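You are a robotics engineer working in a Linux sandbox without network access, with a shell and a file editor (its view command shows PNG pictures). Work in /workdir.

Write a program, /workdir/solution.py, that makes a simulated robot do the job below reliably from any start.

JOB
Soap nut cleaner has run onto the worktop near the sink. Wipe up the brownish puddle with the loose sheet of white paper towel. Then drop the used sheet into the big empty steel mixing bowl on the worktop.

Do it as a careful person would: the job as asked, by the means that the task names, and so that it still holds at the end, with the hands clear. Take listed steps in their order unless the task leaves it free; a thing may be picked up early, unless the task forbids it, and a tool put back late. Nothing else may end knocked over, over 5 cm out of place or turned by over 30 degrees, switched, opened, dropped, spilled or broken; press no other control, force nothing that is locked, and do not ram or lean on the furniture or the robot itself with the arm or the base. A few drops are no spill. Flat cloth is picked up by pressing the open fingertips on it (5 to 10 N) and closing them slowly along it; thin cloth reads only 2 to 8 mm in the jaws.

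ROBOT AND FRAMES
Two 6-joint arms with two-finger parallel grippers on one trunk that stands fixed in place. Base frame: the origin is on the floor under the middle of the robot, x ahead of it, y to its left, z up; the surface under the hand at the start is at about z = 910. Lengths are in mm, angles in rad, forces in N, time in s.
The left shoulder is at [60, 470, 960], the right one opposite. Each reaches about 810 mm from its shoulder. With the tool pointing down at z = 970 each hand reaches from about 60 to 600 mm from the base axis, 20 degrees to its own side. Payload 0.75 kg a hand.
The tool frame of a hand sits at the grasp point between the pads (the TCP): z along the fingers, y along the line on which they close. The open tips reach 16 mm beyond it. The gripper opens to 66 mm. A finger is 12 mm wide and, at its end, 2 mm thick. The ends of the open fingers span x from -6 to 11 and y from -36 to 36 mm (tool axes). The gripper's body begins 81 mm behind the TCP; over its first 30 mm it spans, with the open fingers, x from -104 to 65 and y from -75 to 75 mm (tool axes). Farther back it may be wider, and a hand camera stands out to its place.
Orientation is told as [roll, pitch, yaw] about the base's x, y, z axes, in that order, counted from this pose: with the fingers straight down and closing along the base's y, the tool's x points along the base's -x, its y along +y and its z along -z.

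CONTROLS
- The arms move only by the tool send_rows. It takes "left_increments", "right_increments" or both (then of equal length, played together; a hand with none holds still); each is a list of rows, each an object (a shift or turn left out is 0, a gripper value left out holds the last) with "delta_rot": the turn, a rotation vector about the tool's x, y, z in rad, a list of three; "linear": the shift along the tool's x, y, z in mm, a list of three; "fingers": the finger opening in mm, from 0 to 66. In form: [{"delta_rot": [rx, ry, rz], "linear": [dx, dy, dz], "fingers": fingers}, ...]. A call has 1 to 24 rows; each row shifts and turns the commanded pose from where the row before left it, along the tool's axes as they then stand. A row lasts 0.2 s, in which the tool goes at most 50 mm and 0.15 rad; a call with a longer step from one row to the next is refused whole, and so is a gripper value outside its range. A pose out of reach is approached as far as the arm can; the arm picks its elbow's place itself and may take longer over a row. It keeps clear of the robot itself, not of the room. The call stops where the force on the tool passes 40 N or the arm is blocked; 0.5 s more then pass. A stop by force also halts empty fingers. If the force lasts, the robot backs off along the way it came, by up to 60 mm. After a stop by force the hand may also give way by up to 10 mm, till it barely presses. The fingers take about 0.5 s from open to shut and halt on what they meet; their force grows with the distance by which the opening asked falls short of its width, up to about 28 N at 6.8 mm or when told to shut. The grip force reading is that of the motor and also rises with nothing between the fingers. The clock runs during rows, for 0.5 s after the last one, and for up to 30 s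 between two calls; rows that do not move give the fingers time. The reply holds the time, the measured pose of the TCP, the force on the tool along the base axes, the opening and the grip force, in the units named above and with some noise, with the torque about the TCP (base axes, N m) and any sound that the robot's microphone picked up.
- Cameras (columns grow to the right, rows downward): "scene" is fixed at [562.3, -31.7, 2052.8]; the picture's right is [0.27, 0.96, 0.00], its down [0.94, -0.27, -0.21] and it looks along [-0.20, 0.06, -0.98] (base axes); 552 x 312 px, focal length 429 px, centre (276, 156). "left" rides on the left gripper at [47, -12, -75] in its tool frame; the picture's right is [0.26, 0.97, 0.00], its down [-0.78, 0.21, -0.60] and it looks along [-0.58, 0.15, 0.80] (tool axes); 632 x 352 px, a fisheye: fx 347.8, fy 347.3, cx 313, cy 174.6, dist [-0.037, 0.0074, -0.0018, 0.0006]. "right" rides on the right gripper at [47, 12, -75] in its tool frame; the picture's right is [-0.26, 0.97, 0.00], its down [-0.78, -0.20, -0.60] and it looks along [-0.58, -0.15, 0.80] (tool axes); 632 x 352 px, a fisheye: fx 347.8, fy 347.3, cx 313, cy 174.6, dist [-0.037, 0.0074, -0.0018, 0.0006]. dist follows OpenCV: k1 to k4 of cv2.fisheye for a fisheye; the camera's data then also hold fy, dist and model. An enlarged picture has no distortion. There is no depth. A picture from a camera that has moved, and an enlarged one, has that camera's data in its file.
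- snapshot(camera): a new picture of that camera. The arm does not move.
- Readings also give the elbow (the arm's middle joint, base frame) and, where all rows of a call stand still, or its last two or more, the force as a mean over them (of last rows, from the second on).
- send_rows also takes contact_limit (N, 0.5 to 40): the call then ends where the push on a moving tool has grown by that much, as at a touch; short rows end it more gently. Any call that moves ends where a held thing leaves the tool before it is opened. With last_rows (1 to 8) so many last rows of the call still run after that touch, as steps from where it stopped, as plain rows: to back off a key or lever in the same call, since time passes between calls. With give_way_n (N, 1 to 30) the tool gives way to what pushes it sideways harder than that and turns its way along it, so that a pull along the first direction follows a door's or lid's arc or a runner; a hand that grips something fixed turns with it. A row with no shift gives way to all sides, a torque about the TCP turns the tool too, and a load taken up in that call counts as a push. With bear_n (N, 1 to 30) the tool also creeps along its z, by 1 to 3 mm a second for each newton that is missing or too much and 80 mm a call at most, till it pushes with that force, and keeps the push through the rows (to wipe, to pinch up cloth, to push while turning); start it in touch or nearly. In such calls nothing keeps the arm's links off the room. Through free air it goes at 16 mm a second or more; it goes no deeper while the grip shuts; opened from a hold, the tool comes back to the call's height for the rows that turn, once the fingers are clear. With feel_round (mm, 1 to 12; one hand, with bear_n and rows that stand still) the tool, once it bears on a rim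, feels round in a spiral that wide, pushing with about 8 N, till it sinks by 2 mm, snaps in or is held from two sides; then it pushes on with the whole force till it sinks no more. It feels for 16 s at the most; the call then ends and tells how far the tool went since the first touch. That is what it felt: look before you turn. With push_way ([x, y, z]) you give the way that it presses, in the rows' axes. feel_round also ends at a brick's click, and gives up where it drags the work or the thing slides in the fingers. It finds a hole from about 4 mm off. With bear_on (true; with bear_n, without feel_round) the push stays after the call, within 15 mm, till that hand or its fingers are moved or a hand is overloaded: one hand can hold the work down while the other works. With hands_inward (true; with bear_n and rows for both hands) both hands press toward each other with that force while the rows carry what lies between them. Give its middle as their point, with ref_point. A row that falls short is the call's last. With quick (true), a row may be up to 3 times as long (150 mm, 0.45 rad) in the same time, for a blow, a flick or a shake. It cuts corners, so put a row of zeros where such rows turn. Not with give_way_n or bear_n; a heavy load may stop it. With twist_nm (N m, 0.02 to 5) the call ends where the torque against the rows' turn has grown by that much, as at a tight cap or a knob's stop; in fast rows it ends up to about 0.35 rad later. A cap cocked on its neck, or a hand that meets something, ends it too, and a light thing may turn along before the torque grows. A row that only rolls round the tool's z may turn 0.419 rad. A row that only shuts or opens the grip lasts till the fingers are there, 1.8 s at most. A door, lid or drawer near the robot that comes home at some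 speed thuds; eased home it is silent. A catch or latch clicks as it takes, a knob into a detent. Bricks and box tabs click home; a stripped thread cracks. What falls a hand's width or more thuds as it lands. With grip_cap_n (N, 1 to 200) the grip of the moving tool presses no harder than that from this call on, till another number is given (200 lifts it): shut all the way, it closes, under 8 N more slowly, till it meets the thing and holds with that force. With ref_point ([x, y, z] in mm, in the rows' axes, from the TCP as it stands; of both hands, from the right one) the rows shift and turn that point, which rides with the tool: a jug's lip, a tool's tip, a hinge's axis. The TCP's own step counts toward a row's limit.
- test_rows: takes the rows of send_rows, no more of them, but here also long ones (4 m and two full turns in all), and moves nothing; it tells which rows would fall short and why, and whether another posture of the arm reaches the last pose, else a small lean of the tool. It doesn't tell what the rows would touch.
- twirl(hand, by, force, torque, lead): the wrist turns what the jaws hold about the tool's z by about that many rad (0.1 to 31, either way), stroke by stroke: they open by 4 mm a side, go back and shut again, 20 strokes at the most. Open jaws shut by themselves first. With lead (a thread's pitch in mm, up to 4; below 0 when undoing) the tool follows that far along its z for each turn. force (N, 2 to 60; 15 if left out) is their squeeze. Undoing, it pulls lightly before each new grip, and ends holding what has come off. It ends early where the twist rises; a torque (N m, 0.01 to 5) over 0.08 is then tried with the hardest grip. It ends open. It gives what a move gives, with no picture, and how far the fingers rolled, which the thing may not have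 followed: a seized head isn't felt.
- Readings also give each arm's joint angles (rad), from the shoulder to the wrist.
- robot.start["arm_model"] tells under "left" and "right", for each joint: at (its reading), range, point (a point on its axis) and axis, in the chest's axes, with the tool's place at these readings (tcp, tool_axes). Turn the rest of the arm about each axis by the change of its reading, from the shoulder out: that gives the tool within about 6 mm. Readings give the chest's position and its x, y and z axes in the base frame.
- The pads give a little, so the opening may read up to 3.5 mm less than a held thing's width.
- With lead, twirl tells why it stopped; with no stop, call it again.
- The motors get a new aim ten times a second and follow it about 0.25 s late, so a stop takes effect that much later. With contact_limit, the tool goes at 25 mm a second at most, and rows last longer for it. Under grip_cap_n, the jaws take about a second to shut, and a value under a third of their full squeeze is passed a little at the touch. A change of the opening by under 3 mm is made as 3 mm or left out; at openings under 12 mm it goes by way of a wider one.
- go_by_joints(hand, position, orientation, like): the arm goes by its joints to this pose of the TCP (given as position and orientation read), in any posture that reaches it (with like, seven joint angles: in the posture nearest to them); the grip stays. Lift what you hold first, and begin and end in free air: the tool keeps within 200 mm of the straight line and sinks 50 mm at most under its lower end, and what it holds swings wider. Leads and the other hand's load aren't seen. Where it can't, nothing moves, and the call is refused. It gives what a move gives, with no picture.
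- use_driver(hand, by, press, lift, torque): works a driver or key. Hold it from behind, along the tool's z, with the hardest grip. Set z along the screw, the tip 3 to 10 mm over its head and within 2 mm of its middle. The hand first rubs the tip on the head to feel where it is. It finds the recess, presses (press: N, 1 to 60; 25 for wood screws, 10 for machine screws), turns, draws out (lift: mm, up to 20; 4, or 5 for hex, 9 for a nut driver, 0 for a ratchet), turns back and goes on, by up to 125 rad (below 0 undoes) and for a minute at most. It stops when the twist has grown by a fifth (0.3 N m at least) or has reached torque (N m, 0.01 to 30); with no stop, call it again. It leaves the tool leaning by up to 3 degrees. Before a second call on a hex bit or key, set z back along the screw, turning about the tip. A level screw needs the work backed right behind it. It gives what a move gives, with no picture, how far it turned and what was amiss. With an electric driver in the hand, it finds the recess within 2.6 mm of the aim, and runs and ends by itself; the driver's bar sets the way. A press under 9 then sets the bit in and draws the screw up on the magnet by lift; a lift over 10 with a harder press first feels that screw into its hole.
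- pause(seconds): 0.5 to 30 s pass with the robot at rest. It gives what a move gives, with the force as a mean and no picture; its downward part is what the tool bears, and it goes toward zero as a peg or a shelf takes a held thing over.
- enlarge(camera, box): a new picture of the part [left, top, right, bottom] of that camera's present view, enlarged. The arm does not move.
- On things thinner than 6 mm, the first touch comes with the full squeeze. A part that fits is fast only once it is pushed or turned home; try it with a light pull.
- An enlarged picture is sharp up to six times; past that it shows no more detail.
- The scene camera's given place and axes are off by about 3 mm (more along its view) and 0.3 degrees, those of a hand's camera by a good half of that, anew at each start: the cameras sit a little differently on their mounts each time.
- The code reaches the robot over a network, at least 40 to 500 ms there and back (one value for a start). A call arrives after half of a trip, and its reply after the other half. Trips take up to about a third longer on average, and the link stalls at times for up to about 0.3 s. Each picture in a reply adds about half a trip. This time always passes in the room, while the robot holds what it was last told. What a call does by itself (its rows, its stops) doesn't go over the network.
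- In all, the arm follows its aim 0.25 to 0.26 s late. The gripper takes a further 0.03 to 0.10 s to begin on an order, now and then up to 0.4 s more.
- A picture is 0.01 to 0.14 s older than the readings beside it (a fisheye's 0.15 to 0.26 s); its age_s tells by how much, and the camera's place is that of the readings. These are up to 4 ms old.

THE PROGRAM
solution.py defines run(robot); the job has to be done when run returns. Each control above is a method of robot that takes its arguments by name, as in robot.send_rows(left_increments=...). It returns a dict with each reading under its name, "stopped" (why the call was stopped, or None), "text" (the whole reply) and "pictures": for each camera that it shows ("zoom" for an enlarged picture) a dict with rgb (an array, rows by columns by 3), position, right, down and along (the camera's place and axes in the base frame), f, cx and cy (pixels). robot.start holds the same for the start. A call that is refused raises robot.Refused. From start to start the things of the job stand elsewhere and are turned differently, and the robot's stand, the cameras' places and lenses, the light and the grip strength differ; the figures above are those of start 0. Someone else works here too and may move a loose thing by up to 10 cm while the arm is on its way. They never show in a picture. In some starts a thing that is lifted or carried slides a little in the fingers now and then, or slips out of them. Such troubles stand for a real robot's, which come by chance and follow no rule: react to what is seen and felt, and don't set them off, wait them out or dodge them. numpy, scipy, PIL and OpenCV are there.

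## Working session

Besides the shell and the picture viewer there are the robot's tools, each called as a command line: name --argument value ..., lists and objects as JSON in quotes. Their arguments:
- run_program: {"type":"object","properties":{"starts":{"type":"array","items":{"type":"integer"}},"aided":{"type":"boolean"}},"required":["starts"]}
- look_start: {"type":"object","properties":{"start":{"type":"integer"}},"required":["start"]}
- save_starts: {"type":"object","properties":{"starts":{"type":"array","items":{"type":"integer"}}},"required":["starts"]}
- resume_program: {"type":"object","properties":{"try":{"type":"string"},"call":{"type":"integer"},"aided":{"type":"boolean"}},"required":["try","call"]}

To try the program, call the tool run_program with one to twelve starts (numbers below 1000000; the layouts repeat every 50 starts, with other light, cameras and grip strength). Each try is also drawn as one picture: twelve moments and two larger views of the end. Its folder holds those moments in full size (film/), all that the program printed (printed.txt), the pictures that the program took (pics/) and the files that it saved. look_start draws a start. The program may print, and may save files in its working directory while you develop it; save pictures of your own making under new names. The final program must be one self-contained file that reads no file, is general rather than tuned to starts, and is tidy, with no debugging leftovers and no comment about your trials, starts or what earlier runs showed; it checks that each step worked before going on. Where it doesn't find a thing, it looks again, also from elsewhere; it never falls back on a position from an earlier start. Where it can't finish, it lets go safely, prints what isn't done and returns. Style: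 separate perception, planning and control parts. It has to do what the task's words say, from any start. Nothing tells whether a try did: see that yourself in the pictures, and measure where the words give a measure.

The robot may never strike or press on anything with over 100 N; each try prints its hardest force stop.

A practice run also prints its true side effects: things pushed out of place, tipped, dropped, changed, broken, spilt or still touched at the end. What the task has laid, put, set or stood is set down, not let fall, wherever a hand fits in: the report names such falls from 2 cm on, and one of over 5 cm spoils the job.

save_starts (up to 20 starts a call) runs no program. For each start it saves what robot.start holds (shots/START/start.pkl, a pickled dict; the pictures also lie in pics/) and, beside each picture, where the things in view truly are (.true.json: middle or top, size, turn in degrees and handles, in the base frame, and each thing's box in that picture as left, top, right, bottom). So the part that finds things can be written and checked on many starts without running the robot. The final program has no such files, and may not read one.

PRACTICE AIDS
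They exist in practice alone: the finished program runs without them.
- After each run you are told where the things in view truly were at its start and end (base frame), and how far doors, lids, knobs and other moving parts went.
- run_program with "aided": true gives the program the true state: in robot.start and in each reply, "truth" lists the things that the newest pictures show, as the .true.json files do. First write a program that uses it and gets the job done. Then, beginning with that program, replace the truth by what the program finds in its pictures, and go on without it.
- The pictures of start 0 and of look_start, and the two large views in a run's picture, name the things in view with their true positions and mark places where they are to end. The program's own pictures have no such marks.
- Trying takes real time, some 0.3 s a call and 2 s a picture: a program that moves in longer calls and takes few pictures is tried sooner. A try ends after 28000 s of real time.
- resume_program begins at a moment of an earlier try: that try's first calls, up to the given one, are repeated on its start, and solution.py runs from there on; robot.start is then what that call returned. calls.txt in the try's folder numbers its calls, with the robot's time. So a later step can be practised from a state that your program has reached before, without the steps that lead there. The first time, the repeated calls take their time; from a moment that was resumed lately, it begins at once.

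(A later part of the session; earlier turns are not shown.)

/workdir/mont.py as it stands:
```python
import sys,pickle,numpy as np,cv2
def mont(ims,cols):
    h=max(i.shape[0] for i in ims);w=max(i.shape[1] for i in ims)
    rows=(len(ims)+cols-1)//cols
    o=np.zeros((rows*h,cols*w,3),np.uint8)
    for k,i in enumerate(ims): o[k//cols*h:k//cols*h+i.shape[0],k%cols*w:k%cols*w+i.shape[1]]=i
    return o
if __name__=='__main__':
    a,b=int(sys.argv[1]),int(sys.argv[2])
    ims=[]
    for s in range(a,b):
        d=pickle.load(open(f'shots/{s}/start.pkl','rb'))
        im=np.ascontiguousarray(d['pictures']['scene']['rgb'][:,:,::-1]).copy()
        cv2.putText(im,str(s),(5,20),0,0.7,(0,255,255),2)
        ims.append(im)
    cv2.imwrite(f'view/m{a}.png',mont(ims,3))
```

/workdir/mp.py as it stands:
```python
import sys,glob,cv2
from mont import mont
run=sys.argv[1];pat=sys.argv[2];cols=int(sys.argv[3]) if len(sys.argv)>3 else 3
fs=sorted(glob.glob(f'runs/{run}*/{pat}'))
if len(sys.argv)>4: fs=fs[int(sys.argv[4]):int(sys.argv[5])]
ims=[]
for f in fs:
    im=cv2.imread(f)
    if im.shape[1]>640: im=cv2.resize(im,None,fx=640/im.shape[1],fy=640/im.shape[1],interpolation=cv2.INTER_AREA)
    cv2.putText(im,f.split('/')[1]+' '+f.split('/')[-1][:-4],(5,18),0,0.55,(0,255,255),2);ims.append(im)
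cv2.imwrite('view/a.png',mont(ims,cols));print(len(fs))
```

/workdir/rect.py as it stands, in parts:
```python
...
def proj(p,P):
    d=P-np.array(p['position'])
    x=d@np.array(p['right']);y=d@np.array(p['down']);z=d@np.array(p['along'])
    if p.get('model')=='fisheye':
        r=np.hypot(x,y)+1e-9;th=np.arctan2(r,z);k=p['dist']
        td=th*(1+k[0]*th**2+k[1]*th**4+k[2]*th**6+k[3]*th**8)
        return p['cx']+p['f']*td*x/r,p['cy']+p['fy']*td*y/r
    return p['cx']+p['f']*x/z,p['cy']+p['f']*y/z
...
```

resume_program --try "runs/005_start0" --call 46 --aided true

```text
start 0: the program ran to its end; ended at 123 s after 27 calls; force stops 0; side effects: none; picture: runs/006_start0/film.png
truly, at the start (base frame, mm): paper towel middle [655.0, 234.0, 914.0], its own corners [[535.0, 334.0, 910.0], [547.0, 123.0, 914.0], [772.0, 134.0, 911.0], [759.0, 353.0, 910.0]], 96% lying open; steel mixing bowl middle [380.0, -176.0, 972.0], turned 96.0 degrees; whipping disc middle [547.0, -343.0, 942.0], turned to -0.0 degrees (shut 0.0, open 360.0); soap nut middle [591.0, -615.0, 923.0], turned -90.0 degrees; soap nut middle [603.0, -602.0, 923.0], turned -90.0 degrees; soap nut middle [611.0, -623.0, 923.0], turned -90.0 degrees; blender foot middle [624.0, -343.0, 941.0], turned -90.0 degrees; soap nut middle [601.0, -641.0, 922.0], turned -90.0 degrees; soap nut middle [625.0, -600.0, 923.0], turned -90.0 degrees; soap nut dish middle [630.0, -610.0, 925.0], turned -90.0 degrees; soap nut middle [636.0, -613.0, 923.0], turned -90.0 degrees; soap nut middle [653.0, -591.0, 923.0], turned -90.0 degrees; soap nut middle [626.0, -648.0, 922.0], turned -90.0 degrees; soap nut middle [641.0, -634.0, 923.0], turned -90.0 degrees
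truly, at the end (base frame, mm): paper towel middle [382.0, -189.0, 935.0], its own corners [[351.0, -132.0, 930.0], [335.0, -162.0, 914.0], [431.0, -223.0, 943.0], [413.0, -182.0, 921.0]], 22% lying open; steel mixing bowl middle [380.0, -176.0, 972.0], turned 96.0 degrees; whipping disc middle [547.0, -343.0, 942.0], turned to -0.0 degrees (shut 0.0, open 360.0); soap nut middle [591.0, -615.0, 923.0], turned -90.0 degrees; soap nut middle [603.0, -602.0, 923.0], turned -90.0 degrees; soap nut middle [611.0, -623.0, 923.0], turned -90.0 degrees; blender foot middle [624.0, -343.0, 941.0], turned -90.0 degrees; soap nut middle [601.0, -641.0, 922.0], turned -90.0 degrees; soap nut middle [625.0, -600.0, 923.0], turned -90.0 degrees; soap nut dish middle [630.0, -610.0, 925.0], turned -90.0 degrees; soap nut middle [636.0, -613.0, 923.0], turned -90.0 degrees; soap nut middle [653.0, -591.0, 923.0], turned -90.0 degrees; soap nut middle [626.0, -648.0, 922.0], turned -90.0 degrees; soap nut middle [641.0, -634.0, 923.0], turned -90.0 degrees
truly, parts that move: whipping disc turns from 0 (shut) to 360 (open) degrees: -0 at the start, -0 to -0 on the way, -0 at the end; top drawer slides from 0 (shut) to 635 (open) mm: 0 at the start, 0 to 0 on the way, 0 at the end; second drawer slides from 0 (shut) to 635 (open) mm: 0 at the start, 0 to 0 on the way, 0 at the end
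.0, 1100.0], [332.0, -32.0, 1144.0], [308.0, 1.0, 1145.0]], 'lies_open': 0.21}
go         t=108.7 p=[ 375.4 -163.7 1177.5] cmd=[ 373.3 -162.6 1190. ] dR=[-0.1  1.2  0.1] F=[-10.4, 25.1, -11.7] T=[-0.22, -0.04, -0.06] w=1.8 g=15.3 stop=None pics=[]
{'name': 'paper towel', 'centre': [388.0, -189.0, 1137.0], 'corners': [[460.0, -189.0, 1138.0], [356.0, -128.0, 1066.0], [346.0, -222.0, 1165.0], [453.0, -241.0, 1133.0]], 'top_z': 1184.0, 'own_corners': [[356.0, -128.0, 1066.0], [351.0, -189.0, 1089.0], [427.0, -225.0, 1129.0], [403.0, -194.0, 1132.0]], 'lies_open': 0.21}
go         t=111.9 p=[ 375.8 -165.  1057.8] cmd=[ 373.3 -162.6 1080. ] dR=[-0.3  2.2 -0.2] F=[-6.3, 13.7, -7.0] T=[-0.35, -0.04, 0.0] w=1.8 g=15.5 stop=None pics=[]
{'name': 'paper towel', 'centre': [385.0, -185.0, 1011.0], 'corners': [[457.0, -187.0, 1008.0], [349.0, -115.0, 950.0], [344.0, -221.0, 1037.0], [447.0, -238.0, 997.0]], 'top_z': 1057.0, 'own_corners': [[349.0, -115.0, 950.0], [345.0, -178.0, 967.0], [422.0, -220.0, 996.0], [399.0, -189.0, 1004.0]], 'lies_open': 0.22}
open       t=114.7 p=[ 375.3 -165.8 1055.7] cmd=[ 373.3 -162.6 1080. ] dR=[-0.1  2.1 -0.3] F=[9.5, -19.5, 6.7] T=[0.31, 0.22, 0.0] w=65.8 g=0.2 stop=None pics=[]
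{'name': 'paper towel', 'centre': [382.0, -189.0, 935.0], 'corners': [[446.0, -178.0, 931.0], [346.0, -127.0, 923.0], [342.0, -228.0, 938.0], [447.0, -250.0, 961.0]], 'top_z': 965.0, 'own_corners': [[351.0, -132.0, 930.0], [335.0, -162.0, 914.0], [431.0, -223.0, 943.0], [413.0, -182.0, 921.0]], 'lies_open': 0.22}
go         t=116.7 p=[ 357.4 -132.2 1151.2] cmd=[ 353.4 -122.2 1190. ] dR=[ 0.   3.5 -0.2] F=[-0.8, 2.4, -9.0] T=[-0.31, -0.07, -0.05] w=65.8 g=0.1 stop=None pics=[]
go         t=119.7 p=[ 356.3  293.9 1182. ] cmd=[ 350.  300. 1190.] dR=[-0.   1.2  0.3] F=[12.6, -7.4, 10.5] T=[-0.1, -0.29, 0.04] w=65.8 g=0.0 stop=None pics=[]
{'name': 'paper towel', 'centre': [382.0, -189.0, 935.0], 'corners': [[446.0, -178.0, 931.0], [346.0, -127.0, 923.0], [342.0, -228.0, 938.0], [447.0, -250.0, 961.0]], 'top_z': 965.0, 'own_corners': [[351.0, -132.0, 930.0], [335.0, -162.0, 914.0], [431.0, -223.0, 943.0], [413.0, -182.0, 921.0]], 'lies_open': 0.22}
shut       t=121.8 p=[ 355.6  295.5 1181.4] cmd=[ 350.  300. 1190.] dR=[-0.   1.5  0.2] F=[9.8, -6.6, 6.3] T=[-0.07, -0.28, 0.08] w=0.0 g=21.3 stop=None pics=[]
shut       t=123.2 p=[ 355.4  295.6 1181.3] cmd=[ 350.  300. 1190.] dR=[-0.1  1.5  0.1] F=[9.1, -6.6, 5.7] T=[-0.07, -0.27, 0.05] w=0.0 g=21.2 stop=None pics=[]
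```

```bash
cd /workdir; cut -c1-250 runs/006_start0/printed.txt | sed "s/'corners.*top_z/top_z/"; python3 mp.py 006 'pics/*.png' 3
```

```text
go         t=90.0 p=[ 385.   231.9 1060.1] cmd=[ 385.  230. 1060.] dR=[0.2 0.2 0. ] F=[1.2, 0.4, 6.7] T=[0.09, 0.35, -0.03] w=1.8 g=16.4 stop=None pics=[]
go         t=91.8 p=[385.3 230.6 941.4] cmd=[385. 230. 940.] dR=[ 0.1  0.3 -0.1] F=[1.7, -1.5, 7.1] T=[0.24, 0.25, -0.04] w=1.8 g=15.9 stop=None pics=[]
bear       t=93.6 p=[386.8 230.2 930.3] cmd=[385. 230. 940.] dR=[-0.2 -0.4 -0.2] F=[0.7, 0.5, 13.7] T=[0.36, 0.32, -0.07] w=1.8 g=15.9 stop=None pics=[]
wipe       t=98.2 p=[391.6 115.8 929.5] cmd=[385. 230. 940.] dR=[-0.6 -1.1 -0.2] F=[-8.8, 17.4, 11.3] T=[-0.14, -0.17, 0.06] w=1.8 g=15.8 stop=None pics=[]
go         t=100.5 p=[ 386.9  108.8 1048.3] cmd=[ 385.  110. 1080.] dR=[ 0.2  3.1 -0.1] F=[0.3, 0.0, -8.6] T=[-0.3, -0.11, 0.01] w=1.8 g=16.0 stop=None pics=[]
joints     t=101.9 p=[ 389.3  328.1 1089.9] cmd=[ 385.  330. 1100.] dR=[ 0.8  1.6 -0.5] F=[14.6, -5.1, 6.7] T=[0.14, 0.05, 0.03] w=1.8 g=15.7 stop=None pics=[]
{'name': 'paper towel', 'centre': [392.0, 326.0, 1036.0], top_z': 1077.0, 'own_corners': [[325.0, 394.0, 1001.0], [345.0, 335.0, 999.0], [43
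go         t=105.5 p=[ 278.3   32.4 1189.9] cmd=[ 277.9   30.1 1200. ] dR=[-0.1  1.4 -0.1] F=[-4.7, 13.2, -7.7] T=[0.29, 0.19, 0.0] w=1.8 g=15.6 stop=None pics=[]
{'name': 'paper towel', 'centre': [292.0, 5.0, 1150.0], top_z': 1198.0, 'own_corners': [[260.0, 63.0, 1075.0], [257.0, 2.0, 1100.0], [332.0, -3
go         t=108.7 p=[ 375.4 -163.7 1177.5] cmd=[ 373.3 -162.6 1190. ] dR=[-0.1  1.2  0.1] F=[-10.4, 25.1, -11.7] T=[-0.22, -0.04, -0.06] w=1.8 g=15.3 stop=None pics=[]
{'name': 'paper towel', 'centre': [388.0, -189.0, 1137.0], top_z': 1184.0, 'own_corners': [[356.0, -128.0, 1066.0], [351.0, -189.0, 1089
go         t=111.9 p=[ 375.8 -165.  1057.8] cmd=[ 373.3 -162.6 1080. ] dR=[-0.3  2.2 -0.2] F=[-6.3, 13.7, -7.0] T=[-0.35, -0.04, 0.0] w=1.8 g=15.5 stop=None pics=[]
{'name': 'paper towel', 'centre': [385.0, -185.0, 1011.0], top_z': 1057.0, 'own_corners': [[349.0, -115.0, 950.0], [345.0, -178.0, 967.0],
open       t=114.7 p=[ 375.3 -165.8 1055.7] cmd=[ 373.3 -162.6 1080. ] dR=[-0.1  2.1 -0.3] F=[9.5, -19.5, 6.7] T=[0.31, 0.22, 0.0] w=65.8 g=0.2 stop=None pics=[]
{'name': 'paper towel', 'centre': [382.0, -189.0, 935.0], top_z': 965.0, 'own_corners': [[351.0, -132.0, 930.0], [335.0, -162.0, 914.0], [43
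go         t=116.7 p=[ 357.4 -132.2 1151.2] cmd=[ 353.4 -122.2 1190. ] dR=[ 0.   3.5 -0.2] F=[-0.8, 2.4, -9.0] T=[-0.31, -0.07, -0.05] w=65.8 g=0.1 stop=None pics=[]
go         t=119.7 p=[ 356.3  293.9 1182. ] cmd=[ 350.  300. 1190.] dR=[-0.   1.2  0.3] F=[12.6, -7.4, 10.5] T=[-0.1, -0.29, 0.04] w=65.8 g=0.0 stop=None pics=[]
{'name': 'paper towel', 'centre': [382.0, -189.0, 935.0], top_z': 965.0, 'own_corners': [[351.0, -132.0, 930.0], [335.0, -162.0, 914.0], [43
shut       t=121.8 p=[ 355.6  295.5 1181.4] cmd=[ 350.  300. 1190.] dR=[-0.   1.5  0.2] F=[9.8, -6.6, 6.3] T=[-0.07, -0.28, 0.08] w=0.0 g=21.3 stop=None pics=[]
shut       t=123.2 p=[ 355.4  295.6 1181.3] cmd=[ 350.  300. 1190.] dR=[-0.1  1.5  0.1] F=[9.1, -6.6, 5.7] T=[-0.07, -0.27, 0.05] w=0.0 g=21.2 stop=None pics=[]
13
```

View /workdir/view/a.png

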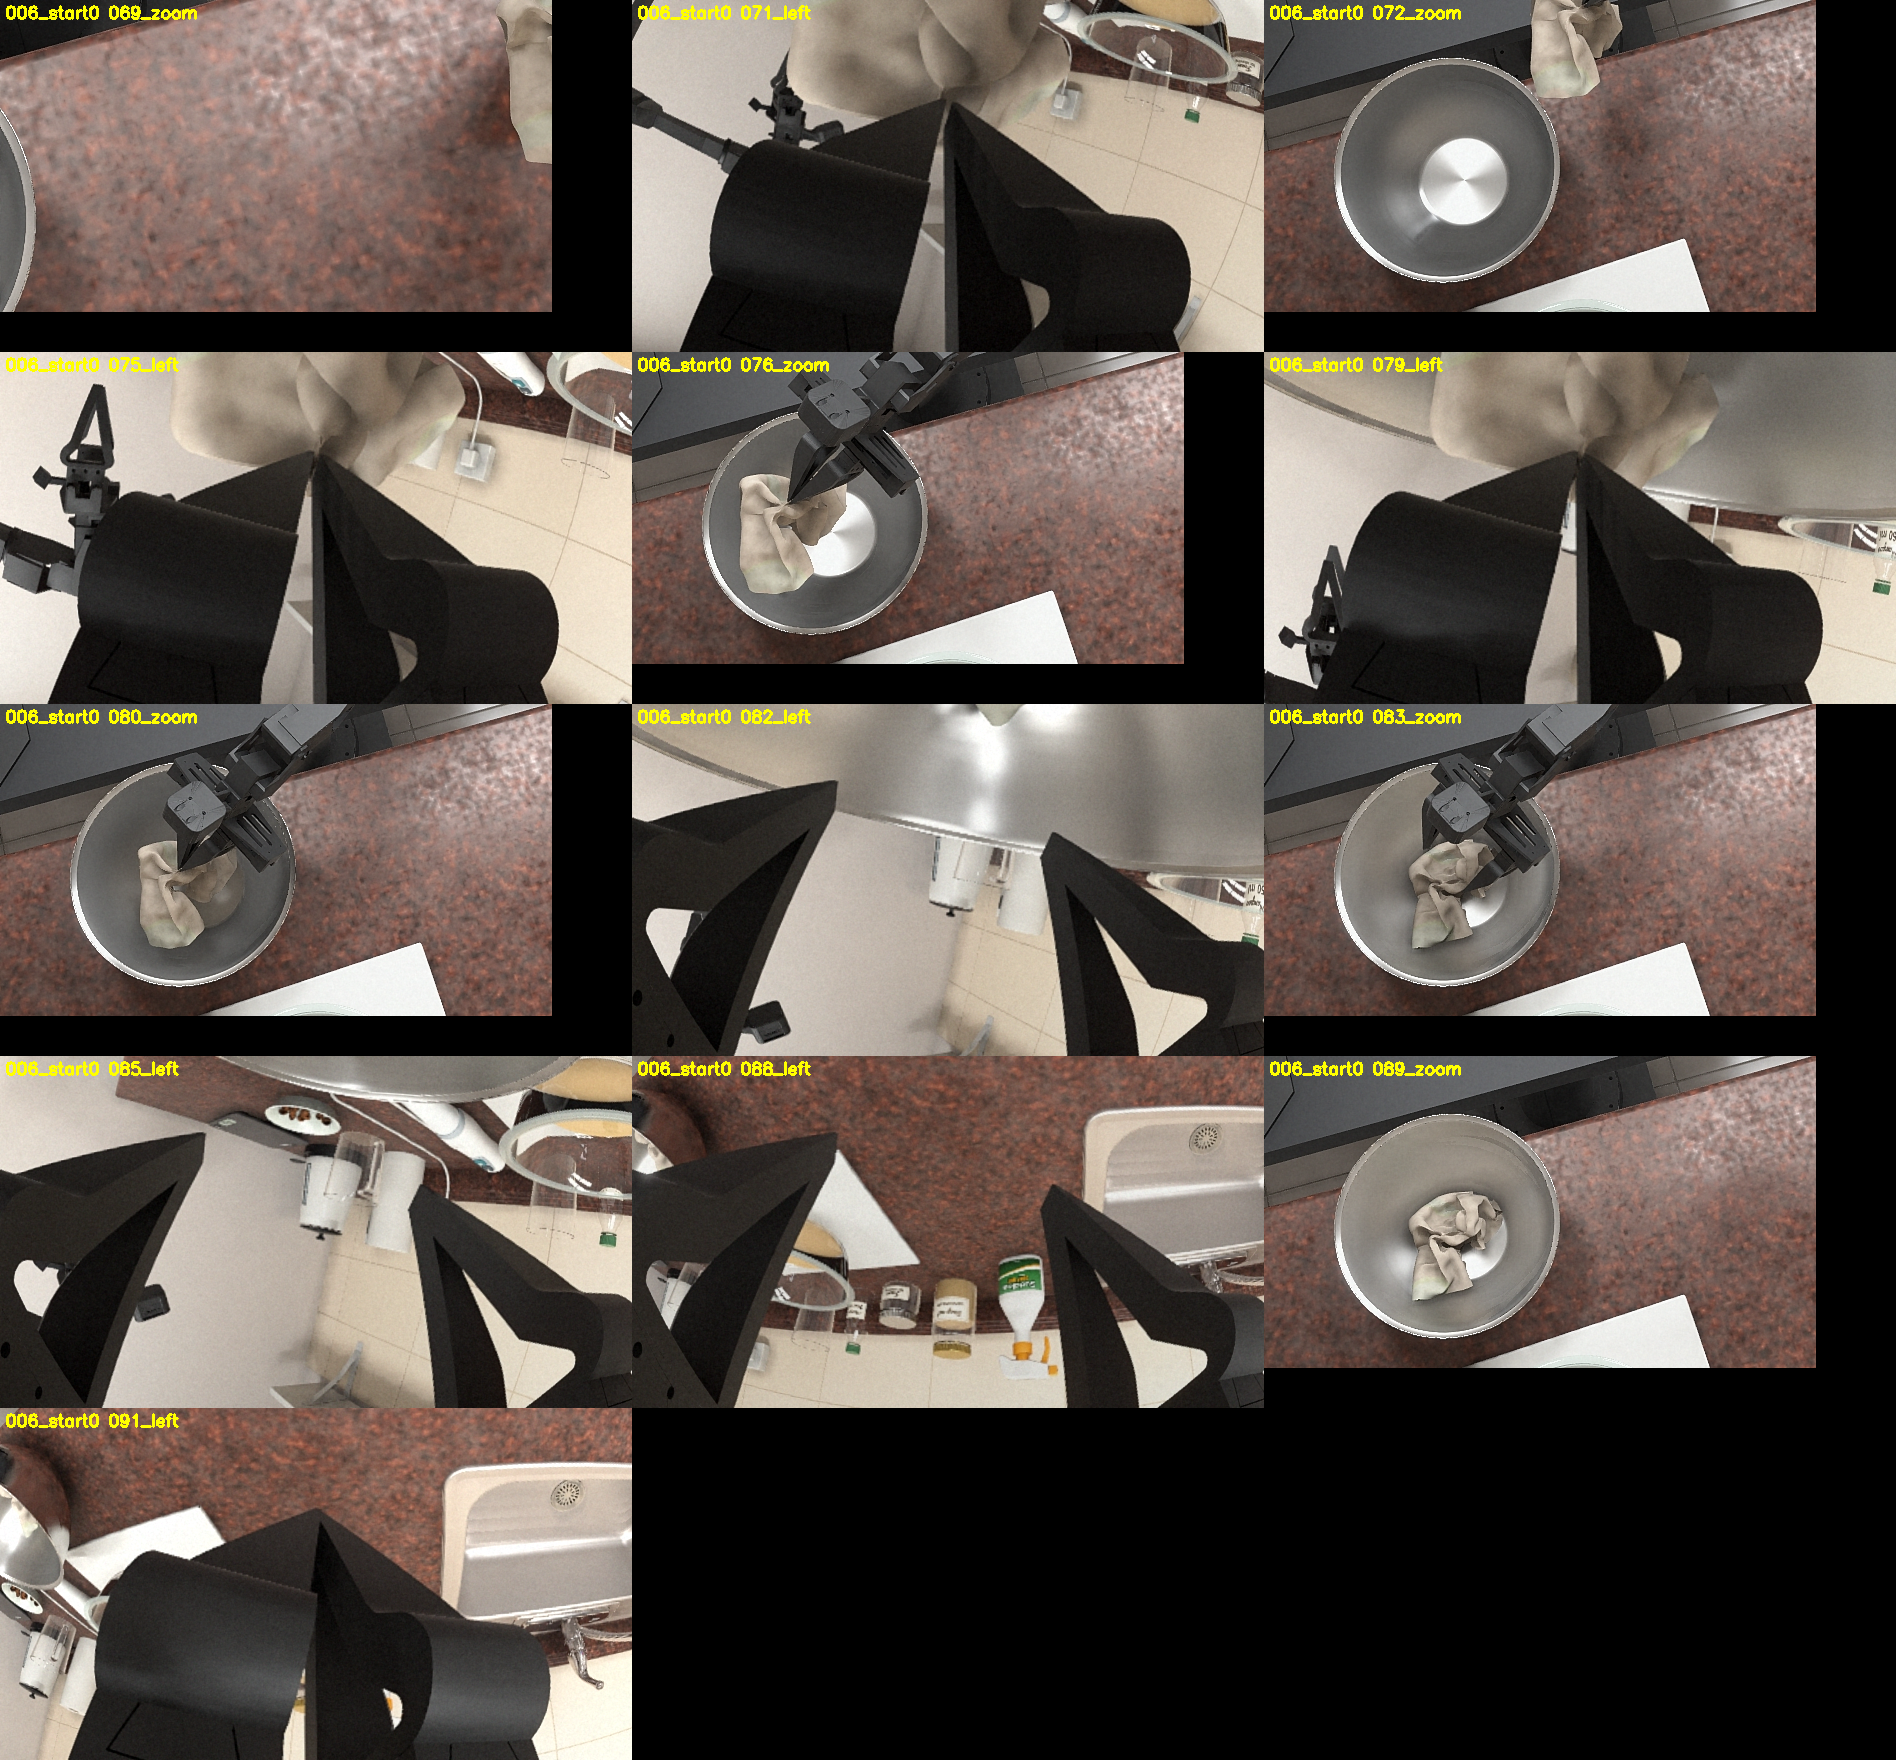

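```bash
cd /workdir; cat > stats.py <<'E'
import pickle,json,numpy as np,cv2
from rect import proj
def lab(rgb): return cv2.cvtColor(rgb.astype('f4')/255,cv2.COLOR_RGB2LAB)
def samp(p,L,x,y,r,z=910):
    X,Y=np.meshgrid(np.linspace(x-r,x+r,15),np.linspace(y-r,y+r,15))
    u,v=proj(p,np.stack([X,Y,np.full(X.shape,z)],-1))
    ok=(u>=0)&(u<551)&(v>=0)&(v<311)
    if not ok.any(): return 'none'
    s=L[v[ok].astype(int),u[ok].astype(int)]
    return '%3.0f %3.0f %3.0f (%2.0f %2.0f %2.0f)'%(*np.median(s,0),*s.std(0))
print('    towel | puddle | top near puddle | top glare | sink rim | sink | bowl')
for s in range(20):
    d=pickle.load(open(f'shots/{s}/start.pkl','rb'));p=d['pictures']['scene'];L=lab(p['rgb'])
    t={o['name']:o for o in json.load(open(f'shots/{s}/pics/000_scene.true.json'))['things']}
    x,y,_=t['paper towel']['centre'];b=t['steel mixing bowl']['centre']
    print('%2d'%s,' | '.join([samp(p,L,x,y,60),samp(p,L,x-270,y-144,15),samp(p,L,x-190,y-144,25),samp(p,L,x-300,y+50,40),samp(p,L,x,y+162,5),samp(p,L,x,y+250,40),samp(p,L,b[0],b[1],85,1035)]))
E
python3 stats.py
```

```text
    towel | puddle | top near puddle | top glare | sink rim | sink | bowl
 0  91  -0   2 ( 2  1  1) |  59   1  30 ( 1  1  1) |  42   9   8 ( 4  2  2) |  57   8   6 ( 8  2  1) |  66   2   5 ( 4  1  1) |  65   2   6 ( 5  1  1) |  46   0   2 (20  1  2)
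 1  90  -2   5 ( 3  0  1) |  55   0  34 ( 1  0  1) |  33  10  11 ( 4  2  2) |  35  10  11 ( 4  2  2) |  68   3  12 (10  1  0) |  68   2  11 ( 1  0  0) |  41  -1   4 (15  1  2)
 2  93  -1   9 ( 3  1  1) |  60   1  34 ( 1  1  1) |  47   9  12 ( 4  2  1) |  58   7  12 ( 7  1  1) |  69   1  11 ( 5  0  1) |  67   2  11 ( 8  1  1) |  48  -0   6 (23  1  3)
 3  98   0   5 ( 3  1  1) |  64   3  37 ( 7  1  6) |  41  13  12 ( 5  3  2) |  54  11  11 ( 6  2  2) |  76   5  10 ( 1  1  1) |  77   4  11 ( 2  1  1) |  47   1   5 (15  1  2)
 4 100   0   0 ( 1  1  2) |  68   2  36 ( 1  1  1) |  51  10  11 ( 5  2  2) |  68   8   9 ( 7  1  1) |  78   3   9 ( 4  1  1) |  77   2  10 ( 8  1  1) |  56   0   4 (21  1  3)
 5  99  -0   1 ( 2  0  1) |  63   1  35 ( 1  1  1) |  41  11  10 ( 5  3  2) |  52  10   8 ( 6  2  2) |  75   2   7 ( 1  0  0) |  76   3   8 ( 2  1  1) |  49   0   2 (15  1  2)
 6  91  -3   4 ( 3  0  1) |  57  -0  35 ( 1  1  1) |  33  10  11 ( 5  2  2) |  35  10  11 ( 5  2  2) |  73   2  12 ( 1  0  1) |  70   2  11 ( 1  0  0) |  43  -1   4 (14  1  2)
 7  86   3   9 ( 2  0  1) |  54   5  35 ( 1  1  1) |  32  13  14 ( 4  2  2) |  35  14  14 ( 4  2  2) |  69   7  15 ( 1  0  1) |  65   7  15 ( 1  0  0) |  43   3   7 (14  1  1)
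 8  92  -2   9 ( 3  1  1) |  57   1  35 ( 1  1  1) |  36  11  13 ( 5  3  2) |  45  10  12 ( 5  2  2) |  71   2  12 ( 0  1  0) | none |  46  -0   6 (16  1  2)
 9  94  -2  10 ( 3  0  1) |  61   1  35 ( 1  0  1) |  44   9  13 ( 4  2  1) |  57   7  13 ( 8  1  1) |  70   1  11 ( 1  0  0) |  66   2  11 ( 7  1  1) |  47  -0   7 (21  1  3)
10  91  -6   1 ( 3  0  1) |  55  -4  32 ( 2  1  3) |  33   8   9 ( 5  2  2) |  35   8   9 ( 5  2  2) |  73  -2   8 ( 1  0  0) |  71  -2   8 ( 1  0  0) |  42  -3   2 (13  1  2)
11  98  -3   4 ( 3  1  1) |  60  -1  34 ( 1  1  1) |  37  10  10 ( 5  3  2) |  45   9  10 ( 5  2  2) |  78   1  10 ( 2  0  1) |  75   1  10 ( 1  0  0) |  46  -1   3 (15  1  1)
12  96  -0  12 ( 3  2  1) |  62   5  38 ( 1  1  1) |  37  12  14 ( 4  2  2) |  59  10  16 ( 8  2  1) |  70   5  14 ( 4  1  1) |  68   4  15 ( 6  1  1) |  46   2   9 (22  1  3)
13  89   3   8 ( 3  0  0) |  58   3  34 ( 1  1  1) |  36  12  11 ( 4  2  2) |  48  11  11 ( 5  2  1) |  66   5  10 ( 1  0  0) |  67   5  11 ( 2  1  0) |  42   2   5 (15  1  1)
14  91   3   5 ( 3  0  0) |  56   3  34 ( 2  1  2) |  34  12  11 ( 4  3  2) |  40  12  10 ( 5  2  2) |  73   5  11 ( 1  0  0) |  72   5  11 ( 1  0  0) |  40   2   4 (13  1  1)
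15  85   1   9 ( 3  0  0) |  56   2  32 ( 1  0  1) |  43   9  11 ( 3  2  1) |  57   8  11 ( 6  1  1) |  60   3   9 ( 2  0  0) |  58   3  10 ( 6  1  1) |  43   1   6 (23  1  2)
16  87   1   5 ( 3  1  1) |  55   2  34 ( 1  1  1) |  33  11  11 ( 4  2  2) |  35  12  11 ( 5  2  2) |  71   5  11 ( 1  1  1) |  68   4  11 ( 1  1  1) |  41   1   4 (14  1  2)
17  96   1   0 ( 2  0  1) |  63   2  31 ( 6  1  5) |  45  12   9 ( 5  2  1) |  53  10   7 ( 8  2  1) |  67   4   5 ( 4  0  0) |  69   4   7 ( 3  0  1) |  48   1   2 (19  1  1)
18  99   0  -1 ( 2  1  1) |  63  -0  30 ( 4  1  3) |  42  11   6 ( 5  2  2) |  57   9   3 ( 7  2  2) | none | none |  50   1  -1 (17  1  2)
19  92   1   5 ( 4  1  1) |  61   2  33 ( 1  1  1) |  41  10   9 ( 3  2  2) |  56  10   8 ( 8  2  1) |  68   4   7 ( 4  0  1) |  67   3   8 ( 5  1  1) |  46   1   4 (20  1  2)
```

```bash
mkdir -p /workdir/src; cd /workdir/src; cat > a_head.py <<'E'
"""Wipe up the puddle with the loose paper towel, then drop the sheet into the steel bowl.

Lengths are in mm and places in the base frame. The file has four parts:
perception (pictures to places), planning (places to poses and strokes),
control (poses to robot calls) and the job, which checks every step.
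"""
from dataclasses import dataclass

import cv2
import numpy as np
from scipy.spatial.transform import Rotation

TOP_Z = 910.0
BOWL_RADIUS = 130.0
RIM_Z = TOP_Z + 125.0
SHEET_HANG = 135.0


class Trouble(Exception):
    """A step did not work; the job takes stock and tries again."""


class GiveUp(Exception):
    """The job cannot be finished."""


E
cat > b_perc.py <<'E'
# ---------------------------------------------------------------- perception

def project(picture, points):
    """Pixel columns and rows of base-frame points in a pinhole or fisheye picture."""
    rays = np.asarray(points, float) - picture["position"]
    x, y, z = (rays @ np.asarray(picture[axis]) for axis in ("right", "down", "along"))
    if picture.get("model") == "fisheye":
        off_axis = np.maximum(np.hypot(x, y), 1e-6)
        angle = np.arctan2(off_axis, z)
        bent = angle * (1 + sum(k * angle ** (2 * i + 2) for i, k in enumerate(picture["dist"])))
        scale = bent / off_axis
    else:
        scale = 1 / np.maximum(z, 1e-6)
    return (picture["cx"] + picture["f"] * x * scale,
            picture["cy"] + picture.get("fy", picture["f"]) * y * scale)


def white_gains(picture):
    """Colour gains that make the brightest things in the picture a neutral white."""
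    pixels = picture["rgb"].reshape(-1, 3).astype(np.float32)
    brightness = pixels.sum(axis=1)
    low, high = np.percentile(brightness, [96, 99.5])
    return 0.92 / pixels[(brightness >= low) & (brightness <= high)].mean(axis=0)


def to_lab(rgb, gains):
    return cv2.cvtColor(np.clip(rgb * gains, 0, 1).astype(np.float32), cv2.COLOR_RGB2LAB)


class Grid:
    """A rectangle of a level plane, with rows along x and columns along y."""

    def __init__(self, low, high, step):
        self.low, self.step = np.asarray(low, float), step
        axes = [np.arange(a, b, step) for a, b in zip(low, high)]
        self.xy = np.stack(np.meshgrid(*axes, indexing="ij"), axis=-1)
        self.shape = self.xy.shape[:2]

    def points(self, z):
        return np.dstack([self.xy, np.full(self.shape, z)])

    def near(self, centre, radius):
        return np.linalg.norm(self.xy - centre, axis=-1) < radius

    def read(self, layer, xy):
        """The layer's values at places, from the nearest cells."""
        index = np.rint((np.asarray(xy) - self.low) / self.step).astype(int)
        index = np.clip(index, 0, np.array(self.shape) - 1)
        return layer[index[..., 0], index[..., 1]]

    def depth(self, mask):
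        """How far inside the mask each cell lies."""
        padded = np.pad(mask, 1).astype(np.uint8)
        return cv2.distanceTransform(padded, cv2.DIST_L2, 5)[1:-1, 1:-1] * self.step

    def grow(self, mask, by):
        return cv2.distanceTransform((~mask).astype(np.uint8), cv2.DIST_L2, 5) * self.step <= by

    def opened(self, mask, radius):
        return self.grow(self.depth(mask) > radius, radius) & mask

    def closed(self, mask, radius):
        return ~self.grow(~self.grow(mask, radius), radius)

    def blobs(self, mask, least_area):
        count, labels, stats, _ = cv2.connectedComponentsWithStats(mask.astype(np.uint8))
        areas = stats[:, cv2.CC_STAT_AREA] * self.step ** 2
        return [labels == i for i in range(1, count) if areas[i] >= least_area]


class TopView:
    """Scene pictures laid flat on a level plane, in white-balanced Lab colours."""

    def __init__(self, grid, pictures, gains, z=TOP_Z):
        self.grid, self.z, self.eye = grid, z, np.asarray(pictures[0]["position"])
        self.lab = np.zeros(grid.shape + (3,), np.float32)
        self.seen = np.zeros(grid.shape, bool)
        for picture in pictures:
            u, v = (c.astype(np.float32) - 0.5 for c in project(picture, grid.points(z)))
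            height, width = picture["rgb"].shape[:2]
            inside = (u >= 0) & (u <= width - 1) & (v >= 0) & (v <= height - 1)
            flat = cv2.remap(to_lab(picture["rgb"], gains), u, v, cv2.INTER_LINEAR,
                             borderMode=cv2.BORDER_REPLICATE)
            fresh = ~self.seen & (inside | (picture is pictures[-1]))
            self.lab[fresh] = flat[fresh]
            self.seen |= inside

    def smooth(self, sigma):
        """Lightness, redness and yellowness, blurred over sigma mm."""
        return cv2.split(cv2.GaussianBlur(self.lab, (0, 0), sigma / self.grid.step))

    def stone(self):
        """The bare red stone of the worktop."""
        light, red, yellow = self.smooth(4)
        mask = (red > 5) & (yellow - red < 9) & (red > 0.085 * light)
        return self.grid.opened(self.grid.closed(mask, 5), 6) & self.seen

    def white(self):
        light, red, yellow = self.smooth(2)
        return self.grid.closed((light > 79) & (np.hypot(red, yellow) < 10), 5) & self.seen

    def pale(self):
        """Whatever could be paper, dry or stained."""
        light, red, yellow = self.smooth(3)
        return (light > 50) & (red < 4.5) & (yellow - red < 27) & self.seen

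    def liquid(self):
        light, red, yellow = self.smooth(0.8)
        return (yellow - red > 17) & (yellow > 17) & (light > 30) & self.seen

    def hidden_by_bowl(self, bowl, margin):
        """The cells that the bowl covers or hides, as the camera sees it."""
        mask = np.zeros(self.grid.shape, bool)
        for z in np.linspace(TOP_Z, RIM_Z, 6):
            scale = (self.eye[2] - self.z) / (self.eye[2] - z)
            centre = self.eye[:2] + (bowl - self.eye[:2]) * scale
            mask |= self.grid.near(centre, bowl_radius_at(z) * scale + margin)
        return mask

    def share_of_stone_round(self, blob, stone):
        ring = self.grid.grow(blob, 25) & ~self.grid.grow(blob, 8) & self.seen
        return stone[ring].mean() if ring.any() else 0.0


def bowl_radius_at(z):
    """An upper bound of the bowl's outer radius at a height."""
    return np.clip(75 + 0.75 * (z - TOP_Z), 75, BOWL_RADIUS)


def find_flat_sheet(view):
    """The middle and outline of the sheet: plain white, as wide as a hand, with stone round it."""
    grid, white, stone = view.grid, view.white(), view.stone()
    depth = grid.depth(white)
    best, best_score = None, 0.35
    for core in grid.blobs(depth > 62, 100):
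        blob = grid.grow(core, 90) & white
        score = view.share_of_stone_round(blob, stone)
        if depth[core].max() < 150 and score > best_score:
            best, best_score = (grid.xy[core].mean(axis=0), blob), score
    return best


def find_puddle(view):
    """The outline of the largest yellow-brown patch that lies on bare stone."""
    grid, stone = view.grid, view.stone()
    patches = [blob for blob in grid.blobs(grid.closed(view.liquid(), 4), 600)
               if view.share_of_stone_round(blob, stone) > 0.6]
    plain = [blob for blob in patches if np.median(view.lab[blob][:, 2]) < 45]
    return max(plain, key=lambda blob: blob.sum() * view.share_of_stone_round(blob, stone) ** 4,
               default=None)


def find_bowl(view, last=None):
    """The middle of the steel bowl: a round rim with grey inside, in a view at rim height."""
    grid = view.grid
    light, red, yellow = view.smooth(1.5)
    slopes = [(cv2.Sobel(c, cv2.CV_32F, 0, 1) / 8, cv2.Sobel(c, cv2.CV_32F, 1, 0) / 8)
              for c in (light, 2 * red)]
    support = np.zeros(grid.shape, np.float32)
    angles = np.linspace(0, 2 * np.pi, 72, endpoint=False)
    for cos, sin in zip(np.cos(angles), np.sin(angles)):
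        across = sum(np.abs(dx * cos + dy * sin) - 2 * np.abs(dy * cos - dx * sin)
                     for dx, dy in slopes)
        edge = np.clip(across / (1.5 * grid.step), 0, 1).astype(np.float32) * view.seen
        edge = cv2.dilate(edge, np.ones((3, 3), np.uint8))
        reach = (BOWL_RADIUS - 2) / grid.step
        shift = np.array([[1, 0, -reach * sin], [0, 1, -reach * cos]], np.float32)
        support += cv2.warpAffine(edge, shift, grid.shape[::-1]) / len(angles)
    support = cv2.GaussianBlur(support, (0, 0), 1)
    if last is None:
        size = int(1.3 * BOWL_RADIUS / grid.step)
        steel = (np.hypot(red, yellow) < 8) & view.seen
        support *= cv2.blur(steel.astype(np.float32), (size, size)) > 0.8
    else:
        support *= grid.near(last, 125)
    peak = np.unravel_index(support.argmax(), grid.shape)
    return grid.xy[peak] if support[peak] > 0.45 else None


E
cd /workdir; cat > tperc.py <<'E'
import pickle,json,sys,time,glob
exec(open('src/a_head.py').read()+open('src/b_perc.py').read().replace("return grid.xy[peak] if","global SUP;SUP=support\n    return grid.xy[peak] if"))
from mont import mont
G=Grid((100,-600),(900,700),2.0)
ims=[]
for f in sorted(glob.glob('shots/*'),key=lambda f:int(f[6:])):
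    s=int(f[6:])
    d=pickle.load(open(f'shots/{s}/start.pkl','rb'));p=d['pictures']['scene']
    t={o['name']:o for o in json.load(open(f'shots/{s}/pics/000_scene.true.json'))['things']}
    t0=time.time();g=white_gains(p);v=TopView(G,[p],g);sh=find_flat_sheet(v);pu=find_puddle(v);b=find_bowl(TopView(G,[p],g,RIM_Z))
    tc=np.array(t['paper towel']['centre'][:2]);bc=np.array(t['steel mixing bowl']['centre'][:2])
    print(s,'sheet',None if sh is None else (sh[0]-tc).round(),'puddle',None if pu is None else ((G.xy[pu].mean(0)-tc).round(),pu.sum()*4),'bowl',None if b is None else b-bc,'%.2f %.2f'%(SUP.max(),SUP[~G.near(bc,40)].max()),'%.2fs'%(time.time()-t0))
    im=(cv2.cvtColor(v.lab,cv2.COLOR_LAB2BGR)*255).astype('u1')
    im[v.stone()]=im[v.stone()]//2+np.array([100,0,0],'u1')
    if sh: im[sh[1]]=(0,255,0)
    if pu is not None: im[pu]=(0,255,255)
    if b is not None: h=v.hidden_by_bowl(b,5);im[h]=im[h]//2+np.array([0,0,100],'u1')
    ims.append(cv2.resize(im[::-1,::-1],None,fx=.6,fy=.6,interpolation=cv2.INTER_AREA))
cv2.imwrite('view/a.png',mont(ims[-20:],4))
E
python3 tperc.py
```

```text
0 sheet [-6. 14.] puddle (array([-265., -141.]), np.int64(4080)) bowl [ 0. -4.] 1.00 0.51 0.44s
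1 sheet [ 0. 16.] puddle (array([-269., -126.]), np.int64(4492)) bowl [-5.  7.] 0.99 0.48 0.32s
2 sheet [-18.  17.] puddle (array([-269., -139.]), np.int64(4004)) bowl [-2. -1.] 1.00 0.42 0.33s
3 sheet [ 6. 14.] puddle (array([-256., -135.]), np.int64(4296)) bowl [8. 0.] 1.00 0.53 0.32s
4 sheet [-9.  0.] puddle (array([-270., -137.]), np.int64(4252)) bowl [-6. -4.] 0.99 0.44 0.32s
5 sheet [8. 1.] puddle (array([-262., -140.]), np.int64(4360)) bowl [ 0. -9.] 1.00 0.53 0.31s
6 sheet [ 2. 16.] puddle (array([-265., -134.]), np.int64(4492)) bowl [-4.  0.] 1.00 0.52 0.30s
7 sheet [4. 1.] puddle (array([-265., -136.]), np.int64(4820)) bowl [ 0. -1.] 0.98 0.51 0.33s
8 sheet [-11.  13.] puddle (array([-273., -138.]), np.int64(4636)) bowl [-8. -2.] 1.00 0.55 0.33s
9 sheet [ 1. 17.] puddle (array([-261., -138.]), np.int64(4024)) bowl [ 4. -6.] 1.00 0.47 0.31s
10 sheet [ 7. 17.] puddle (array([-258., -136.]), np.int64(4704)) bowl [8. 0.] 1.00 0.53 0.39s
11 sheet [-4. 20.] puddle (array([-266., -132.]), np.int64(4672)) bowl [0. 4.] 1.00 0.53 0.33s
12 sheet [-4. 19.] puddle (array([-264., -139.]), np.int64(4180)) bowl [ 3. -2.] 1.00 0.54 0.29s
13 sheet [ 1. 18.] puddle (array([-262., -136.]), np.int64(4336)) bowl [ 4. -6.] 1.00 0.52 0.29s
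14 sheet [ 3. 15.] puddle (array([-260., -136.]), np.int64(4372)) bowl [2. 0.] 1.00 0.52 0.29s
15 sheet [-6. 18.] puddle (array([-264., -140.]), np.int64(3548)) bowl [ 3. -2.] 1.00 0.49 0.28s
16 sheet [-2. 13.] puddle (array([-267., -137.]), np.int64(4484)) bowl [-4. -1.] 0.99 0.49 0.30s
17 sheet [9. 2.] puddle (array([-257., -136.]), np.int64(4148)) bowl [ 9. -3.] 0.99 0.51 0.30s
18 sheet [-2.  5.] puddle (array([-262., -137.]), np.int64(4248)) bowl [ 3. -1.] 1.00 0.47 0.30s
19 sheet [-4. 23.] puddle (array([-265., -131.]), np.int64(4000)) bowl [1. 5.] 1.00 0.49 0.29s
```

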